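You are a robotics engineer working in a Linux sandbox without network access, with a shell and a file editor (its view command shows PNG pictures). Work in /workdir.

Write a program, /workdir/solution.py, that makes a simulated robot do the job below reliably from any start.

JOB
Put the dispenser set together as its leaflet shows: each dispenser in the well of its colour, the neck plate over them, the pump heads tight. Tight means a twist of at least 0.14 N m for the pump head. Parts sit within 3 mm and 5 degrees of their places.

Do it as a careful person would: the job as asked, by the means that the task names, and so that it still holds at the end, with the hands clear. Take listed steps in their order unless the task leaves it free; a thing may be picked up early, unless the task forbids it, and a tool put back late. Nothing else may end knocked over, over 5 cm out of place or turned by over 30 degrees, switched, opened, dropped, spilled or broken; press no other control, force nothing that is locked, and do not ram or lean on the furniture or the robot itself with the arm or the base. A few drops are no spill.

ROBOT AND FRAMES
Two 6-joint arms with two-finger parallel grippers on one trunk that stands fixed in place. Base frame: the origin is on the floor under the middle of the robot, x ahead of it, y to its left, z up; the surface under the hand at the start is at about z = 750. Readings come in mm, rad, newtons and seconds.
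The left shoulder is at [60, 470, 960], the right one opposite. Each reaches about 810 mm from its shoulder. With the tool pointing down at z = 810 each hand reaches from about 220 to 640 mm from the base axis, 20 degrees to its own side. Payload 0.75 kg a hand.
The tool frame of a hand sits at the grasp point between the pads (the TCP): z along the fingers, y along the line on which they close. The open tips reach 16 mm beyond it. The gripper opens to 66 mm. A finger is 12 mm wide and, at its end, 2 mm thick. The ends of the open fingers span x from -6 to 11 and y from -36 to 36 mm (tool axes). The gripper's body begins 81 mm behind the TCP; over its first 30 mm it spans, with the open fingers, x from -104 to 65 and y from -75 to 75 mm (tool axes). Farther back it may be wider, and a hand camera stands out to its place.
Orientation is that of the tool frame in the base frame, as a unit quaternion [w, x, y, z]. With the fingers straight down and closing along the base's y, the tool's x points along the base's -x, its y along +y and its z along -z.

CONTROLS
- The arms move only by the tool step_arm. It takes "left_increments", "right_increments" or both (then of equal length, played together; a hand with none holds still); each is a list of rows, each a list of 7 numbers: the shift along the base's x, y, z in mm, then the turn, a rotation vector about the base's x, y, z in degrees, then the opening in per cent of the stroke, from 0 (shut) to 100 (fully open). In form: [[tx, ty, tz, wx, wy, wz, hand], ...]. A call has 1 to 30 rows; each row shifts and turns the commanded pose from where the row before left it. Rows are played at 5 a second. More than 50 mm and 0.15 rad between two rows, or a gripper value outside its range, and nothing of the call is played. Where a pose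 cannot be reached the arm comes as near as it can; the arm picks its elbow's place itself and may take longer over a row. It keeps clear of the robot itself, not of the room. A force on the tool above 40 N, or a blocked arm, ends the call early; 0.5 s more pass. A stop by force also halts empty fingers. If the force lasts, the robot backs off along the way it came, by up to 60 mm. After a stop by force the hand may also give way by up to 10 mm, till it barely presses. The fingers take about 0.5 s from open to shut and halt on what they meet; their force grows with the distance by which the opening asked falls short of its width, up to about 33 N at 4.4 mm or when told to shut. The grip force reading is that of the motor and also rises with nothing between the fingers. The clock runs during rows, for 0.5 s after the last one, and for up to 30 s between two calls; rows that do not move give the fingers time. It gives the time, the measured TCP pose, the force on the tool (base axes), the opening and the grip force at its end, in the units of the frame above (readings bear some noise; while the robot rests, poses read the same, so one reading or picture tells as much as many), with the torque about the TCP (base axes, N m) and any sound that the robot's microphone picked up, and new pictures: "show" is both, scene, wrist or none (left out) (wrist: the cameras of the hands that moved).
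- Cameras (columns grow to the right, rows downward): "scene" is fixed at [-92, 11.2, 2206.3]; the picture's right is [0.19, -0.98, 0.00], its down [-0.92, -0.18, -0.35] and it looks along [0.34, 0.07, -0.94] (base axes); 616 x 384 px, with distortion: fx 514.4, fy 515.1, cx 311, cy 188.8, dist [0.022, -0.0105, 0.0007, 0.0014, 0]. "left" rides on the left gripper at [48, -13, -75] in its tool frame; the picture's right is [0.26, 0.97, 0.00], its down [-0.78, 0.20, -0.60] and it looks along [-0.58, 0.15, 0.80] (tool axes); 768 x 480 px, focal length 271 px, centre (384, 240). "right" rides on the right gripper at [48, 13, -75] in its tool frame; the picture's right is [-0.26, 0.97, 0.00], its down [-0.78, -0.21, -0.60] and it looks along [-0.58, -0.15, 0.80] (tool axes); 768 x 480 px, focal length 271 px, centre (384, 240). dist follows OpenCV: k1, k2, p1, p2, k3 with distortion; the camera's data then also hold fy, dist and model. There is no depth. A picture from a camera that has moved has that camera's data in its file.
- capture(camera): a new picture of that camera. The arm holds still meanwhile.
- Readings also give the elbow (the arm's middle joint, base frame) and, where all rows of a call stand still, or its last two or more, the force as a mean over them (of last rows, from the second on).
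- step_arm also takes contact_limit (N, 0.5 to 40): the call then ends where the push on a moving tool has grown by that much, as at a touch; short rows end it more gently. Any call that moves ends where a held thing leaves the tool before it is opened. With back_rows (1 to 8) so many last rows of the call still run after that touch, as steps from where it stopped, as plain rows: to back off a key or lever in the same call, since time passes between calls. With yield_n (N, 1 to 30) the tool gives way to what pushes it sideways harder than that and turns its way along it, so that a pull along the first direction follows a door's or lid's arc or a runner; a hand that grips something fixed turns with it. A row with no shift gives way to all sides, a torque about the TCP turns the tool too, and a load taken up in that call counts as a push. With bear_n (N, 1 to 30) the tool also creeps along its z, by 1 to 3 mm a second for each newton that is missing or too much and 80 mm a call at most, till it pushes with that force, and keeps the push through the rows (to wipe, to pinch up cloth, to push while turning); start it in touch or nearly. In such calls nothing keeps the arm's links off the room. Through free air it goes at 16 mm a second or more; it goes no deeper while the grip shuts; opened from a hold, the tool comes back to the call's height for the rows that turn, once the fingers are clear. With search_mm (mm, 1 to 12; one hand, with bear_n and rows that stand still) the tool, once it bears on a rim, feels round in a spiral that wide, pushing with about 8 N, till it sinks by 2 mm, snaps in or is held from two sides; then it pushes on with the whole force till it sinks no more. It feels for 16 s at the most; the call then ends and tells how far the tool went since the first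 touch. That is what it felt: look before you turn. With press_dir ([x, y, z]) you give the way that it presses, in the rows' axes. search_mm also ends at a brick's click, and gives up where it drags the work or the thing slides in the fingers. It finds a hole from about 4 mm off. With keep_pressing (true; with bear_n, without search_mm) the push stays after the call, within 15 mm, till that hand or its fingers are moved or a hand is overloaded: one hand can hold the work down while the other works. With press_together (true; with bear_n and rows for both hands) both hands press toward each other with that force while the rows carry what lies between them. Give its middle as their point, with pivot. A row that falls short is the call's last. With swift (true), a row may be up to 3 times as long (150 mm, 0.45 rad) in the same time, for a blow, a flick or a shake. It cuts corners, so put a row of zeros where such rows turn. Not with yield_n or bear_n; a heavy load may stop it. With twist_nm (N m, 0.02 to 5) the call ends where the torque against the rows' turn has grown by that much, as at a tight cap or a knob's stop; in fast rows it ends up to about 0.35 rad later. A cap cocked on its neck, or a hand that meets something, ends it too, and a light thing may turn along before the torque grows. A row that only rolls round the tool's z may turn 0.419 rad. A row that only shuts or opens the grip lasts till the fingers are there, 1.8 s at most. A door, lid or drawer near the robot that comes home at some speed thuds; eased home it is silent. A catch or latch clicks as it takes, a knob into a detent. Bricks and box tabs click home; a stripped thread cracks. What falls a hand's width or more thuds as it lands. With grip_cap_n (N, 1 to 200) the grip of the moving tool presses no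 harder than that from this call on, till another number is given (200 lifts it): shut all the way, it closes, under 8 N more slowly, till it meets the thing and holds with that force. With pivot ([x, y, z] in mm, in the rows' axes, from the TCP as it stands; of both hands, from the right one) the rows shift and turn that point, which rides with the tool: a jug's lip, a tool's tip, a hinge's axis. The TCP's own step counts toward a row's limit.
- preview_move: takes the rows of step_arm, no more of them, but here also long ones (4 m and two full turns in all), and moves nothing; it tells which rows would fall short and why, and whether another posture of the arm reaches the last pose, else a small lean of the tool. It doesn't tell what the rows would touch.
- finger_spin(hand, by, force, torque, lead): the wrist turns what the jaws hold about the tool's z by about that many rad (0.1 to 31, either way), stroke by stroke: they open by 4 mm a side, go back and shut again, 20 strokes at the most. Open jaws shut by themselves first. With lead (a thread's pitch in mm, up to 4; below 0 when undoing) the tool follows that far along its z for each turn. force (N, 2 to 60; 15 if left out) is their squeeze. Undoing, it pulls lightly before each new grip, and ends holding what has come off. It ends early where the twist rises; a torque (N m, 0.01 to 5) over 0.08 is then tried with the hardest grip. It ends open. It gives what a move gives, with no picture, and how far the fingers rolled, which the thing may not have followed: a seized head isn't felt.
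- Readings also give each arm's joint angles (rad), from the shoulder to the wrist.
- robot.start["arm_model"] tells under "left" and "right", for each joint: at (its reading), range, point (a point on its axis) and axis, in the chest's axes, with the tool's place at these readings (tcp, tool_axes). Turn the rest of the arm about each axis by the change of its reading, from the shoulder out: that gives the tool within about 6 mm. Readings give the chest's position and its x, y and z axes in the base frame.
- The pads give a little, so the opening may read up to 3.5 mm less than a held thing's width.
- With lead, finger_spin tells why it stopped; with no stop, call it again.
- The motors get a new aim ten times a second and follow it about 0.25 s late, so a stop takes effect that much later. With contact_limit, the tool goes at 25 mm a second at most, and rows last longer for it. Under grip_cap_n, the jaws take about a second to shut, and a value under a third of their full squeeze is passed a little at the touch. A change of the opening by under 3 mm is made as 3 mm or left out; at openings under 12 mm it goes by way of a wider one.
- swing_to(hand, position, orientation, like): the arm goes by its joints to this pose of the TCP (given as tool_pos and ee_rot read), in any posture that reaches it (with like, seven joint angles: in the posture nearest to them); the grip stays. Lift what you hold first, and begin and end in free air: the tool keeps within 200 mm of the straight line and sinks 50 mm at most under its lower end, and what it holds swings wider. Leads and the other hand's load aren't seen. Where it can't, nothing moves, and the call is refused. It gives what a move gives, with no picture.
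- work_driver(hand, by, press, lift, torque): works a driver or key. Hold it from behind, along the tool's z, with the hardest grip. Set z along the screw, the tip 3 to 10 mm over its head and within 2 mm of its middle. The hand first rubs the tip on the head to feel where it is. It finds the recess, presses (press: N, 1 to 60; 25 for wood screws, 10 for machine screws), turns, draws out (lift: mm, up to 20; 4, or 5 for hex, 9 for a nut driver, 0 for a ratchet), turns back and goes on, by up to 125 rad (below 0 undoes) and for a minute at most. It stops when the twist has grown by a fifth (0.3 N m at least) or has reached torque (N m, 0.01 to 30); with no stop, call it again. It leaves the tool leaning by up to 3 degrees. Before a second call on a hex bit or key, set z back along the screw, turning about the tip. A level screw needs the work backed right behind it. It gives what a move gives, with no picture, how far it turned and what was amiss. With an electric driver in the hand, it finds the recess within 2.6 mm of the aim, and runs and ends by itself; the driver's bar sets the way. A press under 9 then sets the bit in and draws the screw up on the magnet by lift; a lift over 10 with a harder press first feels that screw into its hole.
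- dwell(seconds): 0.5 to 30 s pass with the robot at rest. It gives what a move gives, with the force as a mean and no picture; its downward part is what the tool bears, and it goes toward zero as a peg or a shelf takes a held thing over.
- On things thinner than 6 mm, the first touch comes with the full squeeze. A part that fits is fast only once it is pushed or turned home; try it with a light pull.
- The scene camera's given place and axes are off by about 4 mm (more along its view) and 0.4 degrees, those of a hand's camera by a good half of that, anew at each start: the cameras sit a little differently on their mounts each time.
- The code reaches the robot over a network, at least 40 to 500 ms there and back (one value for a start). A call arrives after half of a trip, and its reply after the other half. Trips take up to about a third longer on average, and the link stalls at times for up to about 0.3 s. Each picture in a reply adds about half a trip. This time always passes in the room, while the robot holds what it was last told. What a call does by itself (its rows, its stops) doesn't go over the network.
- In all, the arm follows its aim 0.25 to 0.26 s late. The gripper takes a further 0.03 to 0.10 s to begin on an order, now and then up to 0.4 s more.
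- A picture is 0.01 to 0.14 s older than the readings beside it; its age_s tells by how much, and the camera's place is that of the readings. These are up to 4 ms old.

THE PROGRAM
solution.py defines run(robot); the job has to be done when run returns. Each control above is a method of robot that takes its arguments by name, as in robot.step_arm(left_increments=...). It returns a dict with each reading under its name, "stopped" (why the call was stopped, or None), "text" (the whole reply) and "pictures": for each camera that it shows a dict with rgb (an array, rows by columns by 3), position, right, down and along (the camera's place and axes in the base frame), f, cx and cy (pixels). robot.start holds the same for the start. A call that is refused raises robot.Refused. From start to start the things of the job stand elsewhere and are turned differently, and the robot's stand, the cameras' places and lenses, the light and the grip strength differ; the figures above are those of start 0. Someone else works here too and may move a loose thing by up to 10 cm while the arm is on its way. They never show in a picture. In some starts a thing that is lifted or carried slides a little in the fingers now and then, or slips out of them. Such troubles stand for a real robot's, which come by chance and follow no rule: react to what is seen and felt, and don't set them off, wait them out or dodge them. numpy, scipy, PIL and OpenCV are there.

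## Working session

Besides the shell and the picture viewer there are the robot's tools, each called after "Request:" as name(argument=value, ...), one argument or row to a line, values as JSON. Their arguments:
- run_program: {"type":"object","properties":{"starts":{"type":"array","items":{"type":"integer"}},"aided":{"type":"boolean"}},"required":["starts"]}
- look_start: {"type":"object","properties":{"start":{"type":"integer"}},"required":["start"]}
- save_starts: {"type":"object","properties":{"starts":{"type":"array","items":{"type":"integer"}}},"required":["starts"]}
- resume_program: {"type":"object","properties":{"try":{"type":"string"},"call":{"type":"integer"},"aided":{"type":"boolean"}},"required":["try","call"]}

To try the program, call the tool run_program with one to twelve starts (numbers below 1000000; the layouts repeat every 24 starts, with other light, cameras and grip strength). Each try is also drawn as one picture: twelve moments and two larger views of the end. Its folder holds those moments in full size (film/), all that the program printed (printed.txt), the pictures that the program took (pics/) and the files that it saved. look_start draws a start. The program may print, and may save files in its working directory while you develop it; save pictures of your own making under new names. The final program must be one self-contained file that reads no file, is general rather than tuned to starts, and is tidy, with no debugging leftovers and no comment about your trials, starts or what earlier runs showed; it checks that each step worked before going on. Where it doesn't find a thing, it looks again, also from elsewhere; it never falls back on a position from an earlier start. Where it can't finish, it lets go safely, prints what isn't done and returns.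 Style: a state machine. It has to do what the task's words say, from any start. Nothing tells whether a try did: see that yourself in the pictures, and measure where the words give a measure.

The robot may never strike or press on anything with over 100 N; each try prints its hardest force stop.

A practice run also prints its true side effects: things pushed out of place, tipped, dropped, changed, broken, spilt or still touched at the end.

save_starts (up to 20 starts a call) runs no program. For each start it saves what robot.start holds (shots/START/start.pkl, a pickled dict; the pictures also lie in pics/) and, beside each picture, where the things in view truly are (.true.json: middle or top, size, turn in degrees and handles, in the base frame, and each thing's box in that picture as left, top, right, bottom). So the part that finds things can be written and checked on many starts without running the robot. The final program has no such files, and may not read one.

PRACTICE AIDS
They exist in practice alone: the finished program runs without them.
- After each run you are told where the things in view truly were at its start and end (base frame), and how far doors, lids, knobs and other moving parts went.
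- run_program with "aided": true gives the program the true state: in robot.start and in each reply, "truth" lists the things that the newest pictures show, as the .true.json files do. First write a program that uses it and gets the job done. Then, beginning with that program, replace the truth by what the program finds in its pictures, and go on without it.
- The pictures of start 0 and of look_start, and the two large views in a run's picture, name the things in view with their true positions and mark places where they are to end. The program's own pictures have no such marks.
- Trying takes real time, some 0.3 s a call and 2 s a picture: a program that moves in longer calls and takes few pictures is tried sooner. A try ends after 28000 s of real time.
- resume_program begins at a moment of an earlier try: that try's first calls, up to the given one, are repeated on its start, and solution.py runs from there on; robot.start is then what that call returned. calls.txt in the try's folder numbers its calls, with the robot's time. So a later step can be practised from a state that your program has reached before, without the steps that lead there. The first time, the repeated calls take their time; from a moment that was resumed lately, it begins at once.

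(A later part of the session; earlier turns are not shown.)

```bash
cd /workdir && ls && wc -l src/*.py && cat mk.sh
```

```text
__pycache__
bak
dev
mk.sh
pics
runs
shots
solution.py
src
start0
tmp
   106 src/a_geom.py
    83 src/b_kin.py
   329 src/c_shapes.py
    78 src/d_view.py
   130 src/e_cal.py
    64 src/f_terrain.py
   139 src/g_find.py
   103 src/g_fit.py
   114 src/h_room.py
   283 src/i_arm.py
   245 src/j_eyes.py
   241 src/k_plan.py
   266 src/l_job.py
  2181 total
#!/bin/sh
# dev build; "./mk.sh final" gives the plain program
cd /workdir
if [ "$1" = final ]; then cat src/*.py | grep -v '# DEV' > solution.py; else cat src/*.py dev/wrap.py "$@" > solution.py; fi
python3 -m py_compile solution.py
```

```bash
cd /workdir && cat src/l_job.py
```

```text
# ------------------------------------------------------- the state machine

State = enum.Enum("State", "SURVEY CHOOSE PICK LIFT CARRY LOWER RELEASE SLIDE SETTLE SCREW CHECK "
                           "RECOVER LOOK_AGAIN PUT_BACK GIVE_UP END")

# Twists (N m) over that of turning freely that mean tight if felt once, twice and three times in a row.
TIGHT_TWISTS = (0.28, 0.2, 0.16)
MOST_SETBACKS, MOST_STATES, MOST_ATTEMPTS = 20, 300, 3


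class Job:
    """Each state is a method that does one step, checks it and names the next state."""

    def __init__(self, robot):
        self.robot, self.room, calibration = robot, Room(), Calibration()
        self.arms = [Arm(robot, side, calibration, self.room) for side in SIDES]
        self.arms[0].other, self.arms[1].other = self.arms[::-1]
        self.eyes = Eyes(self.arms, self.room, calibration)
        self.planner = Planner(self.arms, self.room)
        self.move = self.taken_at = self.pump = None
        self.tight, self.setbacks, self.attempts = set(), 0, 0

    def run(self, state=State.SURVEY):
        for count in itertools.count():
            if state is State.END:
                return
            if count > MOST_STATES or self.setbacks > MOST_SETBACKS:
                state = State.GIVE_UP
            try:
                state = getattr(self, state.name.lower())()
            except (Setback, self.robot.Refused) as trouble:
                print(f"{state.name}: {trouble}")
                self.setbacks += 3 if state in (State.SURVEY, State.LOOK_AGAIN) else 1
                state = State.END if state is State.GIVE_UP else State.RECOVER

    def glance(self):
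        return [arm.look() for arm in self.arms]

    def survey(self):
        self.eyes.take_stock(self.eyes.survey(self.glance()))
        return State.CHOOSE

    def choose(self):
        room = self.room
        self.tight &= {room.well_under(pump) for pump in room.pumps if room.on_neck(pump)}
        for self.pump in room.pumps:
            if room.on_neck(self.pump) and room.well_under(self.pump) not in self.tight:
                self.eyes.inspect(self.eyes.nearer_arm(self.pump), self.pump)
                return State.SCREW if room.sits(self.pump) else State.SETTLE
        if not room.loose():
            return State.CHECK
        self.move, self.attempts = self.planner.next_move(), 0
        return State.PICK

    def grasp(self):
        """The move's grasp on the part as it is now known to lie; a pump head's roll makes no odds."""
        at = self.move.part.pose
        if isinstance(self.move.part, Pump):
            at = pose(at[:3, 3], frame(at[:3, 2], self.move.origin[:3, 1]))
        return at @ inv(self.move.hold)

    def pick(self):
        move, arm, part = self.move, self.move.arm, self.move.part
        views = self.eyes.inspect(arm, part)
        if size(gap(move.origin @ inv(move.hold), self.grasp())) > 5:
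            self.setbacks += 0.2
            return State.CHOOSE
        arm.asked_opening = move.opening
        arm.travel(backed(self.grasp(), APPROACH))
        view = arm.look()
        self.eyes.confirm(part, view)
        self.eyes.keep_track(views + [view], part)
        if arm.glide(self.grasp()) > 5:
            raise Setback(f"the hand did not get to the {part.name}")
        arm.take(part, move.width)
        self.taken_at = arm.tool
        return State.SLIDE if move.use is Use.DRAG else State.LIFT

    def lift(self):
        arm = self.move.arm
        self.attempts += 1
        arm.lift()
        self.eyes.measure_hold(arm, [arm.look()])
        move = self.attempts <= MOST_ATTEMPTS and self.planner.with_load(self.move)
        self.move = move or self.move
        return State.CARRY if move else State.PUT_BACK

    def over_goal(self, rise):
        return shifted(self.move.goal, rise * Z) @ inv(self.move.arm.hold)

    def stops(self):
        return self.move.part.STOPS if self.move.use is Use.SEAT else Part.STOPS

    def carry(self):
        """Brings the load over its goal, and the other hand's camera to where it sees it go down."""
        arm, part, stops = self.move.arm, self.move.part, self.stops()
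        arm.other.park()
        arm.travel(self.over_goal(stops[0] + RUN_UP))
        arm.claims = [self.over_goal(0), backed(self.over_goal(0), APPROACH)]
        low = self.over_goal(stops[-1])
        sights = apply(low @ arm.hold, part.balls[abs(part.balls[:, 2] - part.TIP) < 20][::3, :3])
        self.eyes.examine(arm.other, sights, self.room.known(part) + arm_bodies(arm.side, low, arm.opening),
                          [(low @ arm.mount)[:3, 3]], margin=45)
        return State.LOWER

    def sight(self):
        """Measures the load and its seat with both cameras."""
        move, views = self.move, self.glance()
        self.eyes.measure_hold(move.arm, views)
        if move.use is Use.SEAT:
            self.move = move._replace(goal=self.eyes.sight_seat(move.part, move.goal, views))

    def lower(self):
        """Lines the load up and lets it down; if it meets something on the way, it is lifted for a new try."""
        arm, part = self.move.arm, self.move.part
        for rise in self.stops():
            for _ in range(3):
                if arm.glide(self.over_goal(rise + RUN_UP), tolerance=2) > 8:
                    return State.LIFT
                self.sight()
                if norm(arm.miss(self.over_goal(rise + RUN_UP))[0]) < 4:
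                    break
            arm.glide(self.over_goal(rise), tolerance=0.9)
        if arm.glide(self.over_goal(2.5 if self.move.use is Use.SEAT else 1.5), stride=8, tolerance=1.4) < 8:
            return State.RELEASE
        self.eyes.measure_hold(arm, self.glance())
        arrived = self.room.caught(part) or norm(part.place - self.move.goal[:3, 3]) < 6
        return State.RELEASE if arrived else State.LIFT

    def release(self):
        """Lets go; a piece that has caught on its seat's rim is first shoved to and fro."""
        room, arm, part, width = self.room, self.move.arm, self.move.part, self.move.width
        if self.move.use is Use.SEAT:
            arm.grip(width + 6)
            arm.load = None
            for _ in range(3):
                if self.eyes.refit(part, self.glance(), freedom(2, 3, 4)) > FAIR and room.sits(part):
                    break
                arm.jiggle(width)
            arm.grip(width + RELEASE)
        arm.let_go()
        views = self.glance()
        if self.eyes.refit(part, views, freedom(4, 4)) > GOOD:
            self.eyes.keep_track(views)
        else:
            self.eyes.inspect(arm, part)
        return State.CHOOSE

    def slide(self):
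        """Draws the set, or a bottle that cannot be lifted where it lies, to a better place."""
        arm, part = self.move.arm, self.move.part
        arm.load = None
        if arm.drag(shifted(self.move.goal, Z) @ inv(arm.hold)) > 8:
            self.setbacks += 1
        self.room.shift(part, shifted(arm.tool @ arm.hold, -Z))
        arm.let_go()
        self.eyes.inspect(arm, part)
        return State.CHOOSE

    def straddle_collar(self):
        arm = self.eyes.nearer_arm(self.pump)
        tool = self.planner.screwing_grasp(arm, self.pump)
        arm.asked_opening = STRADDLE
        arm.travel(backed(tool, 45))
        self.eyes.confirm(self.pump, arm.look())
        if arm.glide(tool, tolerance=0.9) > 5:
            raise Setback("the hand did not get to the pump head's collar")
        return arm

    def settle(self):
        """Shoves a cocked pump head to and fro, so that it drops onto its thread."""
        arm = self.straddle_collar()
        arm.grip(Pump.COLLAR + 6)
        arm.jiggle(Pump.COLLAR)
        arm.let_go()
        self.setbacks += 0.5
        return State.CHOOSE

    def stroke(self, twists):
        """Turns the pump head as far as the wrist goes; tells whether it has got tight."""
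        pump, arm = self.pump, self.straddle_collar()
        arm.pinch(pump, Pump.COLLAR)
        start, extra, tight = arm.joints[5], np.ones(1), False
        while not tight and arm.joints[5] < HIGHEST[5] - 0.2:
            twists.append(arm.roll(min(0.25 if extra[-1] < 0.08 else 0.1, HIGHEST[5] - 0.12 - arm.joints[5])))
            extra = np.r_[0, 0, twists] - np.clip(np.median(twists[:12]), 0, 0.06)
            tight = any(extra[-count:].min() > twist for count, twist in enumerate(TIGHT_TWISTS, 1))
        arm.roll(-0.02)
        turn = start - arm.joints[5]
        pump.pose = pump.pose @ pose(turn * THREAD_PITCH / (2 * np.pi) * Z, spin(2, turn))
        arm.let_go()
        return tight

    def screw(self):
        """Screws a pump head down till it is tight, and sees that it has sunk along its thread."""
        twists = []
        for _ in range(6):
            tight = self.stroke(twists)
            if tight or self.room.offset(self.pump)[2] < -THREAD_LENGTH - 1:
                self.eyes.inspect(self.eyes.nearer_arm(self.pump), self.pump)
            if not self.room.sits(self.pump):
                break
            if tight and self.room.offset(self.pump)[2] < -THREAD_LENGTH / 2:
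                self.tight.add(self.room.well_under(self.pump))
                return State.CHOOSE
        raise Setback("the pump head did not screw down tight")

    def check(self):
        room = self.room
        views = [view for arm in self.arms for view in self.eyes.look_at(room.plate, arm)]
        self.eyes.keep_track(views, room.caddy, room.plate, *room.pumps)
        if self.undone():
            raise Setback("; ".join(self.undone()))
        for arm in self.arms:
            arm.park()
        print("The dispenser set is put together.")
        return State.END

    def recover(self):
        """Brings the hands clear, and first a part that is being carried back to where it was."""
        for arm in self.arms:
            arm.claims = []
            if arm.load in self.room.loose():
                arm.grip(0)
                if arm.holding():
                    return State.PUT_BACK
                arm.load.pose = None
            if arm.asked_opening < FULL_OPENING:
                arm.let_go()
        return State.SURVEY if self.eyes.cloud is None else State.LOOK_AGAIN

    def look_again(self):
        self.room.unsure = True
        for arm in self.arms:
            arm.withdraw()
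        self.eyes.take_stock(self.eyes.tour_board())
        return State.CHOOSE

    def put_back(self):
        arm = self.move.arm
        arm.withdraw()
        arm.other.park()
        arm.travel(shifted(self.taken_at, 45 * Z))
        arm.glide(self.taken_at, stride=6, tolerance=1.5)
        arm.let_go()
        self.move.part.pose = self.move.origin
        self.setbacks += 0.5
        return State.LOOK_AGAIN

    def undone(self):
        return ([f"a {part.name} is not in its place" for part in self.room.pieces if not self.room.sits(part)]
                + ["a pump head is not tight"] * (len(WELLS) - len(self.tight)))

    def give_up(self):
        print("Not done: " + "; ".join(self.undone() or ["the last check"]))
        if any(arm.holding() for arm in self.arms):
            self.put_back()
        for arm in self.arms:
            if arm.asked_opening < FULL_OPENING:
                arm.let_go()
            arm.park()
        return State.END


def run(robot):
    Job(robot).run()
```

```bash
cd /workdir && cat src/a_geom.py src/b_kin.py src/c_shapes.py
```

```text
import collections
import copy
import enum
import functools
import itertools

import cv2
import numpy as np
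from scipy import ndimage, sparse
from scipy.sparse.csgraph import connected_components
from scipy.spatial.distance import cdist
from scipy.spatial.transform import Rotation

# ---------------------------------------------------------------- geometry
# Lengths are in mm, angles in rad, and a pose is a 4 x 4 matrix.

X, Y, Z = np.eye(3)
DEG = np.pi / 180
norm = np.linalg.norm


def unit(v):
    return v / np.maximum(norm(v, axis=-1, keepdims=True), 1e-9)


def rot(vector):
    return Rotation.from_rotvec(vector).as_matrix()


def rotvec(matrix):
    return Rotation.from_matrix(matrix).as_rotvec()


def spin(axis, angle):
    """Rotation matrices about coordinate axis 0, 1 or 2."""
    angle = np.asarray(angle, float)
    i, j = (axis + 1) % 3, (axis + 2) % 3
    m = np.zeros(angle.shape + (3, 3))
    m[..., axis, axis] = 1
    m[..., i, i] = m[..., j, j] = np.cos(angle)
    m[..., j, i] = np.sin(angle)
    m[..., i, j] = -m[..., j, i]
    return m


def pose(place=(0, 0, 0), axes=np.eye(3)):
    place = np.asarray(place, float)
    t = np.zeros(np.broadcast_shapes(place.shape[:-1], axes.shape[:-2]) + (4, 4))
    t[..., :3, :3], t[..., :3, 3], t[..., 3, 3] = axes, place, 1
    return t


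def inv(t):
    axes = np.swapaxes(t[..., :3, :3], -1, -2)
    return pose(-(axes @ t[..., :3, 3:])[..., 0], axes)


def apply(t, points):
    points = np.asarray(points, float)
    if points.ndim == 1:
        return t[..., :3, :3] @ points + t[..., :3, 3]
    return points @ np.swapaxes(t[..., :3, :3], -1, -2) + t[..., None, :3, 3]


def shifted(t, shift):
    return pose(t[..., :3, 3] + shift, t[..., :3, :3])


def backed(t, distance):
    return t @ pose(-distance * Z)


def nudged(t, step):
    """The pose after a shift and a turn about its own origin, in base axes."""
    return pose(t[:3, 3] + step[:3], rot(step[3:]) @ t[:3, :3])


def gap(a, b):
    """The step that nudges pose a to pose b."""
    return np.r_[b[:3, 3] - a[:3, 3], rotvec(b[:3, :3] @ a[:3, :3].T)]


def size(step):
    """A step's length, with a degree counting as much as 1.2 mm."""
    return max(norm(step[:3]), 70 * norm(step[3:]))


def frame(z, y):
    """Axes with the given z, and y as near to the given one as can be."""
    z = unit(np.asarray(z, float))
    x = unit(np.cross(y, z))
    return np.stack(np.broadcast_arrays(x, np.cross(z, x), z), -1)


def angle(a, b):
    return np.arccos(np.clip(np.sum(unit(a) * unit(b), -1), -1, 1))


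def wrap(a, period=2 * np.pi):
    return (a + period / 2) % period - period / 2


def heading(v):
    return np.arctan2(v[..., 1], v[..., 0])


# -------------------------------------------------------------- kinematics
# Joints: base turn, shoulder, elbow, forearm roll, wrist bend, tool roll.

SIDES = ("left", "right")
SIGN = {"left": 1, "right": -1}
SHOULDER = {side: np.array([60.0, 470.0 * SIGN[side], 960.0]) for side in SIDES}
UPPER_ARM, FOREARM, HAND = np.array([59.55, 0.0, 300.0]), 300.0, 199.7
LOWEST = np.array([-3.05, -1.81, 0.42, -3.05, 0.25, -3.05])
HIGHEST = np.array([3.05, 1.22, 3.10, 3.05, 2.19, 3.05])
SAG = np.array([0, 1.3, 1.6, 0, 0, 0])  # how far the joints hang below their aims, in units of their friction
FULL_OPENING = 66.0
DOWN = np.diag([-1.0, 1.0, -1.0])


def chain(side, q):
    """The tool's pose, and a point on each joint's axis and its direction."""
    q = np.moveaxis(np.asarray(q, float), -1, 0)
    base = spin(2, q[0])
    upper = base @ spin(1, q[1])
    fore = upper @ spin(1, q[2])
    rolled = fore @ spin(2, q[3])
    tool = rolled @ spin(1, q[4]) @ spin(2, q[5])
    elbow = SHOULDER[side] + upper @ UPPER_ARM
    wrist = elbow + FOREARM * fore[..., 2]
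    shoulder = np.broadcast_to(SHOULDER[side], elbow.shape)
    points = np.stack([shoulder, shoulder, elbow, wrist, wrist, wrist], -2)
    axes = np.stack([base[..., 2], base[..., 1], base[..., 1],
                     fore[..., 2], rolled[..., 1], tool[..., 2]], -2)
    return pose(wrist + HAND * tool[..., 2], tool), points, axes


def forward(side, q):
    return chain(side, q)[0]


def jacobian(side, q, point=(0, 0, 0)):
    """How a point of the tool shifts, and how the tool turns, with each joint."""
    tool, points, axes = chain(side, q)
    return np.c_[np.cross(axes, apply(tool, point) - points), axes].T


def friction(side, q):
    """How far each joint's aim leads it while it moves."""
    return np.array([2.3, 0.032 * stretch(side, backed(forward(side, q), 110)[:3, 3]), 6.5, 3, 2.7, 2]).clip(2) / 1000


def inverse(side, t):
    """Joint angles for tool poses, with the elbow up and the wrist bent down."""
    wrist = t[..., :3, 3] - HAND * t[..., :3, 2] - SHOULDER[side]
    upper, offset = norm(UPPER_ARM), np.arctan2(UPPER_ARM[0], UPPER_ARM[2])
    cosine = (np.sum(wrist ** 2, -1) - upper ** 2 - FOREARM ** 2) / (2 * upper * FOREARM)
    bend = np.arccos(np.clip(cosine, -1, 1))
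    q1 = heading(wrist)
    q2 = (np.arctan2(norm(wrist[..., :2], axis=-1), wrist[..., 2]) - offset
          - np.arctan2(FOREARM * np.sin(bend), upper + FOREARM * np.cos(bend)))
    q3 = bend + offset
    m = np.swapaxes(spin(2, q1) @ spin(1, q2 + q3), -1, -2) @ t[..., :3, :3]
    return np.stack([q1, q2, q3, np.arctan2(m[..., 1, 2], m[..., 0, 2]),
                     np.arccos(np.clip(m[..., 2, 2], -1, 1)),
                     np.arctan2(m[..., 2, 1], -m[..., 2, 0])], -1)


def leeway(q):
    """How far joints stay from their limits, the wrist from the base, the hand
    from the forearm, and the elbow from sticking out beside the robot."""
    lean = q[..., 1]
    elbow = UPPER_ARM[0] * np.cos(lean) + UPPER_ARM[2] * np.sin(lean)
    wrist = elbow + FOREARM * np.sin(lean + q[..., 2])
    return np.min([np.minimum(q - LOWEST, HIGHEST - q).min(-1), (wrist - 70) / FOREARM,
                   np.maximum(1.8 - q[..., 4], 2.3 - abs(q[..., 5])),
                   (125 + elbow * abs(np.sin(q[..., 0]))) / FOREARM], 0)


def stretch(side, points):
    """The level distance of points from a shoulder."""
    return norm((points - SHOULDER[side])[..., :2], axis=-1)


def slack(side, t):
    """The leeway of tool poses; it is negative out of reach."""
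    return leeway(inverse(side, t))


# ------------------------------------------------------------------ shapes
# A solid is a row: centre, half sizes, and 1 if it is a rod along z, 0 if a box.
# An edge sample is a row: point and direction. A ball is a row: centre and radius.

TABLE_Z = 750.0


def box(x0, x1, y0, y1, z0, z1):
    return [(x0 + x1) / 2, (y0 + y1) / 2, (z0 + z1) / 2,
            abs(x1 - x0) / 2, abs(y1 - y0) / 2, abs(z1 - z0) / 2, 0]


def rod(radius, z0, z1):
    return [0, 0, (z0 + z1) / 2, radius, radius, (z1 - z0) / 2, 1]


def line(a, b, step=4.0):
    a, b = np.array(a, float), np.array(b, float)
    count = max(int(norm(b - a) / step), 1)
    return np.c_[a + np.outer((np.arange(count) + 0.5) / count, b - a), [unit(b - a)] * count]


def loop(corners, step=4.0):
    return np.vstack([line(a, b, step) for a, b in zip(corners, [*corners[1:], corners[0]])])


def ring(radius, z, x=0.0, y=0.0, count=16):
    turn = spin(2, np.linspace(0, 2 * np.pi, count, endpoint=False))
    return np.c_[radius * turn[:, :, 0] + [x, y, z], turn[:, :, 1]]


def level_frame(x0, x1, y0, y1, z, step=4.0):
    return loop([(x0, y0, z), (x1, y0, z), (x1, y1, z), (x0, y1, z)], step)


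def box_edges(x0, x1, y0, y1, z0, z1, step=4.0):
    return np.vstack([level_frame(x0, x1, y0, y1, z, step) for z in (z0, z1)]
                     + [line((x, y, z0), (x, y, z1), step) for x in (x0, x1) for y in (y0, y1)])


def skin(solid, step, radius=0.0):
    """Balls spread over a solid's surface."""
    centre, half = np.array(solid[:3]), np.array(solid[3:6])
    ticks = [np.linspace(-1, 1, int(np.ceil(2 * h / step)) + 1) for h in half]
    grid = np.array(list(itertools.product(*ticks)))
    grid = grid[abs(grid).max(1) == 1]
    if solid[6]:
        grid[:, :2] = unit(grid[:, :2]) * abs(grid[:, :2]).max(1, keepdims=True)
    return np.c_[centre + grid * half, np.full(len(grid), radius)]


def carried(t, balls):
    return np.c_[apply(t, balls[:, :3]), balls[:, 3]]


class Body:
    """Solids at a pose, which block both motion and sight."""

    def __init__(self, solids, at):
        self.solids, self.pose = np.array(solids, float), at
        self.extent = (abs(self.solids[:, :3]) + self.solids[:, 3:6]).max(0)

    @property
    def place(self):
        return self.pose[:3, 3]

    def at(self, where):
        twin = copy.copy(self)
        twin.pose = where
        return twin

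    def distance(self, points, far=100.0):
        """Signed distances of points from the body, up to far."""
        local = np.float32(self.pose[:3, :3].T @ (points.reshape(-1, 3) - self.place).T)
        result = np.full(local.shape[1], far)
        near = np.flatnonzero((abs(local) < self.extent[:, None] + far).all(0))
        local = local.take(near, 1)
        for solid in np.float32(self.solids):
            out = abs(local - solid[:3, None]) - solid[3:6, None]
            if solid[6]:
                out = np.array([norm(local[:2], axis=0) - solid[3], out[2]])
            result[near] = np.minimum(result[near], norm(np.maximum(out, 0), axis=0) + np.minimum(out.max(0), 0))
        return result.reshape(points.shape[:-1])

    def hides(self, points, eye, grow=0.0):
        """Which points the body hides from the eye."""
        back = inv(self.pose)
        start = apply(back, points)
        way = apply(back, eye) - start + 1e-7
        hidden = np.zeros(way.shape[:-1], bool)
        for solid in self.solids:
            p, half = start - solid[:3], solid[3:6] + grow
            a, b = (-half - p) / way, (half - p) / way
            enter, leave = np.minimum(a, b).max(-1), np.maximum(a, b).min(-1)
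            if solid[6]:
                speed = np.sum(way[..., :2] ** 2, -1)
                middle = -np.sum(p[..., :2] * way[..., :2], -1) / speed
                chord = middle ** 2 - (np.sum(p[..., :2] ** 2, -1) - half[0] ** 2) / speed
                chord = np.sqrt(np.maximum(chord, 0))
                enter, leave = np.maximum(enter, middle - chord), np.minimum(leave, middle + chord)
            hidden |= np.maximum(enter, 0) < np.minimum(leave, 1)
        return hidden


# Slices through a finger, in tool axes: z, least x, greatest x, thickness.
FINGER = np.array([(-75, -33, 30, 28), (-42, -26, 25, 26), (-30, -21, 21, 23),
                   (-22, -17, 18, 18), (0, -7, 12, 10), (16, -1, 9, 2)], float)
PALM = [box(-35, 25, -75, 75, -100, -76), box(-104, -35, -28, 30, -135, -90),
        box(25, 66, -26, 26, -105, -70)]
WRIST = rod(45, -HAND - 30, -100)
PALM_BALLS = np.vstack([skin(solid, 16, 3) for solid in PALM]
                       + [[(0, 0, z, 50) for z in (-130, -165, -200)]])
PLATFORM = Body([box(-400, 180, -800, 800, 780, 835), box(-70, 165, 360, 580, 835, 1010),
                 box(-70, 165, -580, -360, 835, 1010)], pose())


def finger_slice(z):
    return [np.interp(z, FINGER[:, 0], column) for column in FINGER.T[1:]]


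def finger_points(sign, opening, levels, shares=(0, 1)):
    points = []
    for z in levels:
        x0, x1, thickness = finger_slice(z)
        points += [(x0 + share * (x1 - x0), sign * (opening / 2 + y), z)
                   for share in shares for y in (0, thickness)]
    return np.array(points)


def hand_balls(opening):
    levels = [16, 12, 8, 4, 0, -5, -10, -16, -22, -30, -38, -48, -60]
    fingers = np.vstack([finger_points(s, opening, levels, (0, 0.33, 0.67, 1)) for s in (1, -1)])
    return np.vstack([np.c_[fingers, np.zeros(len(fingers))], PALM_BALLS])


def arm_bodies(side, tool, opening):
    """The hand, forearm and upper arm as bodies."""
    solids = PALM + [WRIST]
    for sign, (z0, z1) in itertools.product((1, -1), itertools.pairwise([-76, -35, -18, -6, 6, 16])):
        x0, x1, thickness = finger_slice(z0)
        solids.append(box(x0, x1, sign * opening / 2, sign * (opening / 2 + thickness), z0, z1))
    joints = chain(side, inverse(side, tool))[1][1:4]
    return [Body(solids, tool)] + [Body([rod(45, -40, norm(b - a) + 40)], pose(a, frame(b - a, Z + 0.01)))
                                   for a, b in itertools.pairwise(joints)]


# ------------------------------------------------------------------- parts

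WELLS = (-58.0, 0.0, 58.0)
COLOURS = ("teal", "orange", "purple")
Use = enum.Enum("Use", "SEAT CARRY DRAG")  # what a grip has to be good for


def lattice(xs, ys, zs):
    return np.array(list(itertools.product(xs, ys, zs)), float)


def spread(draws, *ranges):
    """Rows of numbers from 0 to 1, each spread over its range."""
    return [low + draw * (high - low) for draw, (low, high) in zip(draws, ranges)]


def holds(spots, turns, pitches, depths):
    """Poses of a part in the tool frame that have its spots between the pads."""
    pads = np.array([3.5, 0, 0]) + np.multiply.outer(depths, Z)
    return pose(pads) @ inv(pose(spots, spin(2, turns * DEG) @ spin(1, pitches * DEG) @ DOWN))


class Part(Body):
    """A thing of known shape; its pose is None while it has not been found.

    Its marks tell which tint to expect where: tint, weight, points. A weight
    below zero is for points that should not show the tint. ALIKE lists the
    moves that the marks can hardly tell apart. STOPS are the heights over its
    seat at which it is lined up, below CAUGHT the seat guides it, and TIP is
    the z at which it enters. Its grips turn random draws into holds, widths and costs.
    """

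    SOLIDS = EDGES = marks = None
    ALIKE, STOPS, TIP = [pose()], (15.0,), 0.0
    name, well = "", 0.0

    def __init__(self):
        super().__init__(self.SOLIDS, None)
        self.balls = np.vstack([skin(solid, max(self.extent) / 5) for solid in self.SOLIDS])
        self.corners = np.vstack([skin(solid, max(solid[3:6]) * (2 - 1.5 * solid[6]))[:, :3] for solid in self.SOLIDS])

    def outline(self, eye):
        """Edge samples in the room, with the rods' flanks as seen from the eye."""
        edges, local = [self.EDGES], apply(inv(self.pose), eye)
        for _, _, z, radius, _, half, _ in self.solids[self.solids[:, 6] == 1]:
            spread = np.arccos(min(radius / max(norm(local[:2]), 1e-6), 1))
            for sign in (1, -1):
                flank = radius * spin(2, heading(local) + sign * spread)[:, 0]
                edges.append(line(flank + (z - half) * Z, flank + (z + half) * Z, 3.0))
        edges = np.vstack(edges)
        return apply(self.pose, edges[:, :3]), edges[:, 3:] @ self.pose[:3, :3].T


class Board(Part):
    """The work board with its block; the origin lies on its top."""

    name = "work board"
    HOLES = (-60, 0, 60)
    SOLIDS = [box(-250, 250, -120, 120, -8, 0), box(185, 225, -90, 90, 0, 62)]
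    EDGES = np.vstack([box_edges(-250, 250, -120, 120, -8, 0, 12), box_edges(185, 225, -90, 90, 0, 62, 8),
                       *[ring(4, 62, 205, y, 8) for y in HOLES]])
    ALIKE = [pose(), pose(axes=spin(2, np.pi))]
    marks = [("brown", 1, level_frame(-240, 240, -110, 110, 0, 50)),
             ("brown", 0.5, lattice((-150, 0, 150), (-60, 60), [0])),
             ("brown", -1, level_frame(-260, 260, -130, 130, 0, 50))]

    @property
    def block(self):
        return Body(self.solids[1:], self.pose)


class Caddy(Part):
    """Its wells lie along x, and their coloured labels face -y."""

    name = "caddy"
    SOLIDS = [box(-87, 87, -29, 29, -21, 18.6), box(-87, 87, -29, -25, 18, 21), box(-87, 87, 25, 29, 18, 21)]
    EDGES = np.vstack([box_edges(-87, 87, -29, 29, -21, 21, 6),
                       *[level_frame(x - 22.5, x + 22.5, -22.5, 22.5, 18.6, 6) for x in WELLS]])
    ALIKE = [pose(x * X) for x in sorted(WELLS, key=abs)]
    marks = [("grey", 1, level_frame(-84, 84, -26, 26, 20, 20)),
             ("grey", -0.6, level_frame(-94, 94, -36, 36, 20, 24))]

    def grips(self, draws, use):
        x, z, turn, pitch = spread(draws, (-80, 80), (0, 12), (0, 360), (-65, 65))
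        return holds(np.c_[x, 0 * x, z], turn // 180 * 180, pitch, 9), 58 + 0 * x, 0.2 * z + 0.03 * abs(pitch)


class Bottle(Part):
    SOLIDS = [box(-21.4, 21.4, -21.4, 21.4, -55.5, 30.7), rod(10.5, 31, 56)]
    STOPS, CAUGHT, TIP = (38.0,), 35.0, -55.5
    LABEL = np.array([(22, -17.4, -14), (22, 17.4, -14), (22, 17.4, 23), (22, -17.4, 23)])
    EDGES = np.vstack([box_edges(-21.4, 21.4, -21.4, 21.4, -55.5, 30.7, 5), ring(10.5, 56), ring(7.8, 56),
                       *map(loop, LABEL @ spin(2, np.arange(4) * np.pi / 2))])
    ALIKE = [pose(axes=spin(2, a * DEG)) for a in (0, 30, 60)] + [pose(-z * Z, spin(0, np.pi)) for z in (10, 25)]

    def __init__(self, colour):
        super().__init__()
        self.name = colour + " dispenser"
        self.marks = [(colour, 0.8, lattice((-18, 18), (-18, 18), (-50, -25, 0, 27))),
                      (colour, 0.2, lattice([0], [0], (42, 52))),
                      (colour, -0.3, np.vstack([ring(29, z, count=4) for z in (-40, 20)])),
                      (colour, -0.3, lattice((-17, 17), (-17, 17), (-65, 44)))]

    def grips(self, draws, use):
        """By the upper half to seat it, anywhere on the body to carry it, and by the neck to drag it."""
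        heights, pitches = {Use.SEAT: [(-4, 20), (0, 80)], Use.CARRY: [(-48, 20), (0, 165)],
                            Use.DRAG: [(44, 52), (45, 125)]}[use]
        z, turn, pitch, way = spread(draws, heights, (0, 360), pitches, (-1, 1))
        pitch = np.copysign(pitch, way)
        if use is Use.DRAG:
            return holds(np.outer(z, Z), turn, pitch, 8), 21 + 0 * z, 0.5 * (z - 44)
        return (holds(np.outer(z, Z), turn // 90 * 90, pitch, 3), 44 + 0 * z,
                0.25 * abs(z + 6 - 14 * self.pose[2, 2]) + 0.05 * abs(pitch) * (use is Use.SEAT))


class Neck(Part):
    """The top of a bottle, in the bottle's frame."""

    name = "neck"
    SOLIDS, TIP = [rod(10.5, 41, 56)], 56.0
    EDGES = np.vstack([ring(10.5, 56, count=24), ring(7.8, 56)])


class Plate(Part):
    name = "neck plate"
    SOLIDS = [box(-87, 87, -21, 21, -4, 4)]
    EDGES = np.vstack([box_edges(-87, 87, -21, 21, -4, 4, 5), *[ring(12.5, 4, x) for x in WELLS]])
    marks = [("grey", 1, lattice((-82, -38, -20, 20, 38, 82), (-16, 16), [3])),
             ("grey", -0.4, level_frame(-94, 94, -28, 28, 3, 28)),
             ("grey", -0.2, lattice(WELLS, [0], [3]))]
    ALIKE, STOPS, CAUGHT = Caddy.ALIKE, (30.0,), 16.0

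    def grips(self, draws, use):
        x, turn, pitch = spread(draws, (-78, 78), (0, 360), (-50, 50))
        z = 5 * abs(np.sin(pitch * DEG)) - 2.6
        return holds(np.c_[x, 0 * x, z], turn // 180 * 180, pitch, 16), 42 + 0 * x, 0.1 * abs(x) + 0.06 * abs(pitch)


class Pump(Part):
    """Along its z: tube, collar, stem and head; the nozzle points along x."""

    name = "pump head"
    SOLIDS = [rod(2.6, -46, 5.5), rod(14.4, 5.5, 25.2), rod(3.3, 25.2, 36.2), rod(8.8, 36.2, 46),
              box(0, 24, -2.4, 2.4, 40.4, 45.4)]
    EDGES = np.vstack([ring(14.4, 5.5), ring(14.4, 25.2), ring(8.8, 36.2, count=10), ring(8.8, 46, count=10),
                       ring(1.3, -46, count=6)])
    marks = [("black", 0.3, lattice((-7, 7), (-7, 7), (8, 22))),
             ("black", 0.15, lattice((0, 12, 20), [0], [42])),
             ("white", 0.35, lattice([0], [0], np.arange(-42, 0, 7))),
             ("grey", 0.2, lattice([0], [0], np.arange(-40, 45, 12))),
             ("black", -0.3, np.vstack([ring(23, 15, count=6), ring(12, -8, count=4)])),
             ("white", -0.3, np.vstack([ring(11, z, count=4) for z in (-36, -16)] + [ring(2, -56, count=2)]))]
    STOPS, CAUGHT, TIP, COLLAR = (67.0, 14.0), 22.0, 5.5, 28.8

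    def grips(self, draws, use):
        """By the collar; by the tube too if it need not be held exactly."""
        z, turn, pitch, depth = spread(draws, (-34, -5), (0, 360), (-80, 80), (2, 11))
        tube = (draws[4] < 0.5) & (use is not Use.SEAT)
        pitch, depth = np.where(tube, [np.sign(pitch) * 55 + pitch * 0.9, 9 + depth * 0.4], [pitch, depth])
        return (holds(np.outer(np.where(tube, z, 15.5), Z), turn, pitch, depth), np.where(tube, 5.2, self.COLLAR),
                np.where(tube, 6 - 0.1 * z, 0.3 * depth + 0.04 * abs(pitch)))


class Group(Part):
    """Parts taken together as one rigid thing."""

    def __init__(self, parts, origin, name="room"):
        self.name, self.pose, self.parts = name, origin, parts
        self.members = [part.at(inv(origin) @ part.pose) for part in parts]
        self.balls = np.vstack([carried(part.pose, part.balls) for part in self.members])
        self.corners = np.vstack([apply(part.pose, part.corners) for part in self.members])
        self.extent = abs(self.corners).max(0)

    def placed(self):
        return [part.at(self.pose @ part.pose) for part in self.members]

    def outline(self, eye):
        return map(np.vstack, zip(*[part.outline(eye) for part in self.placed()]))

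    def hides(self, points, eye, grow=0.0):
        return np.any([part.hides(points, eye, grow) for part in self.placed()], 0)
```

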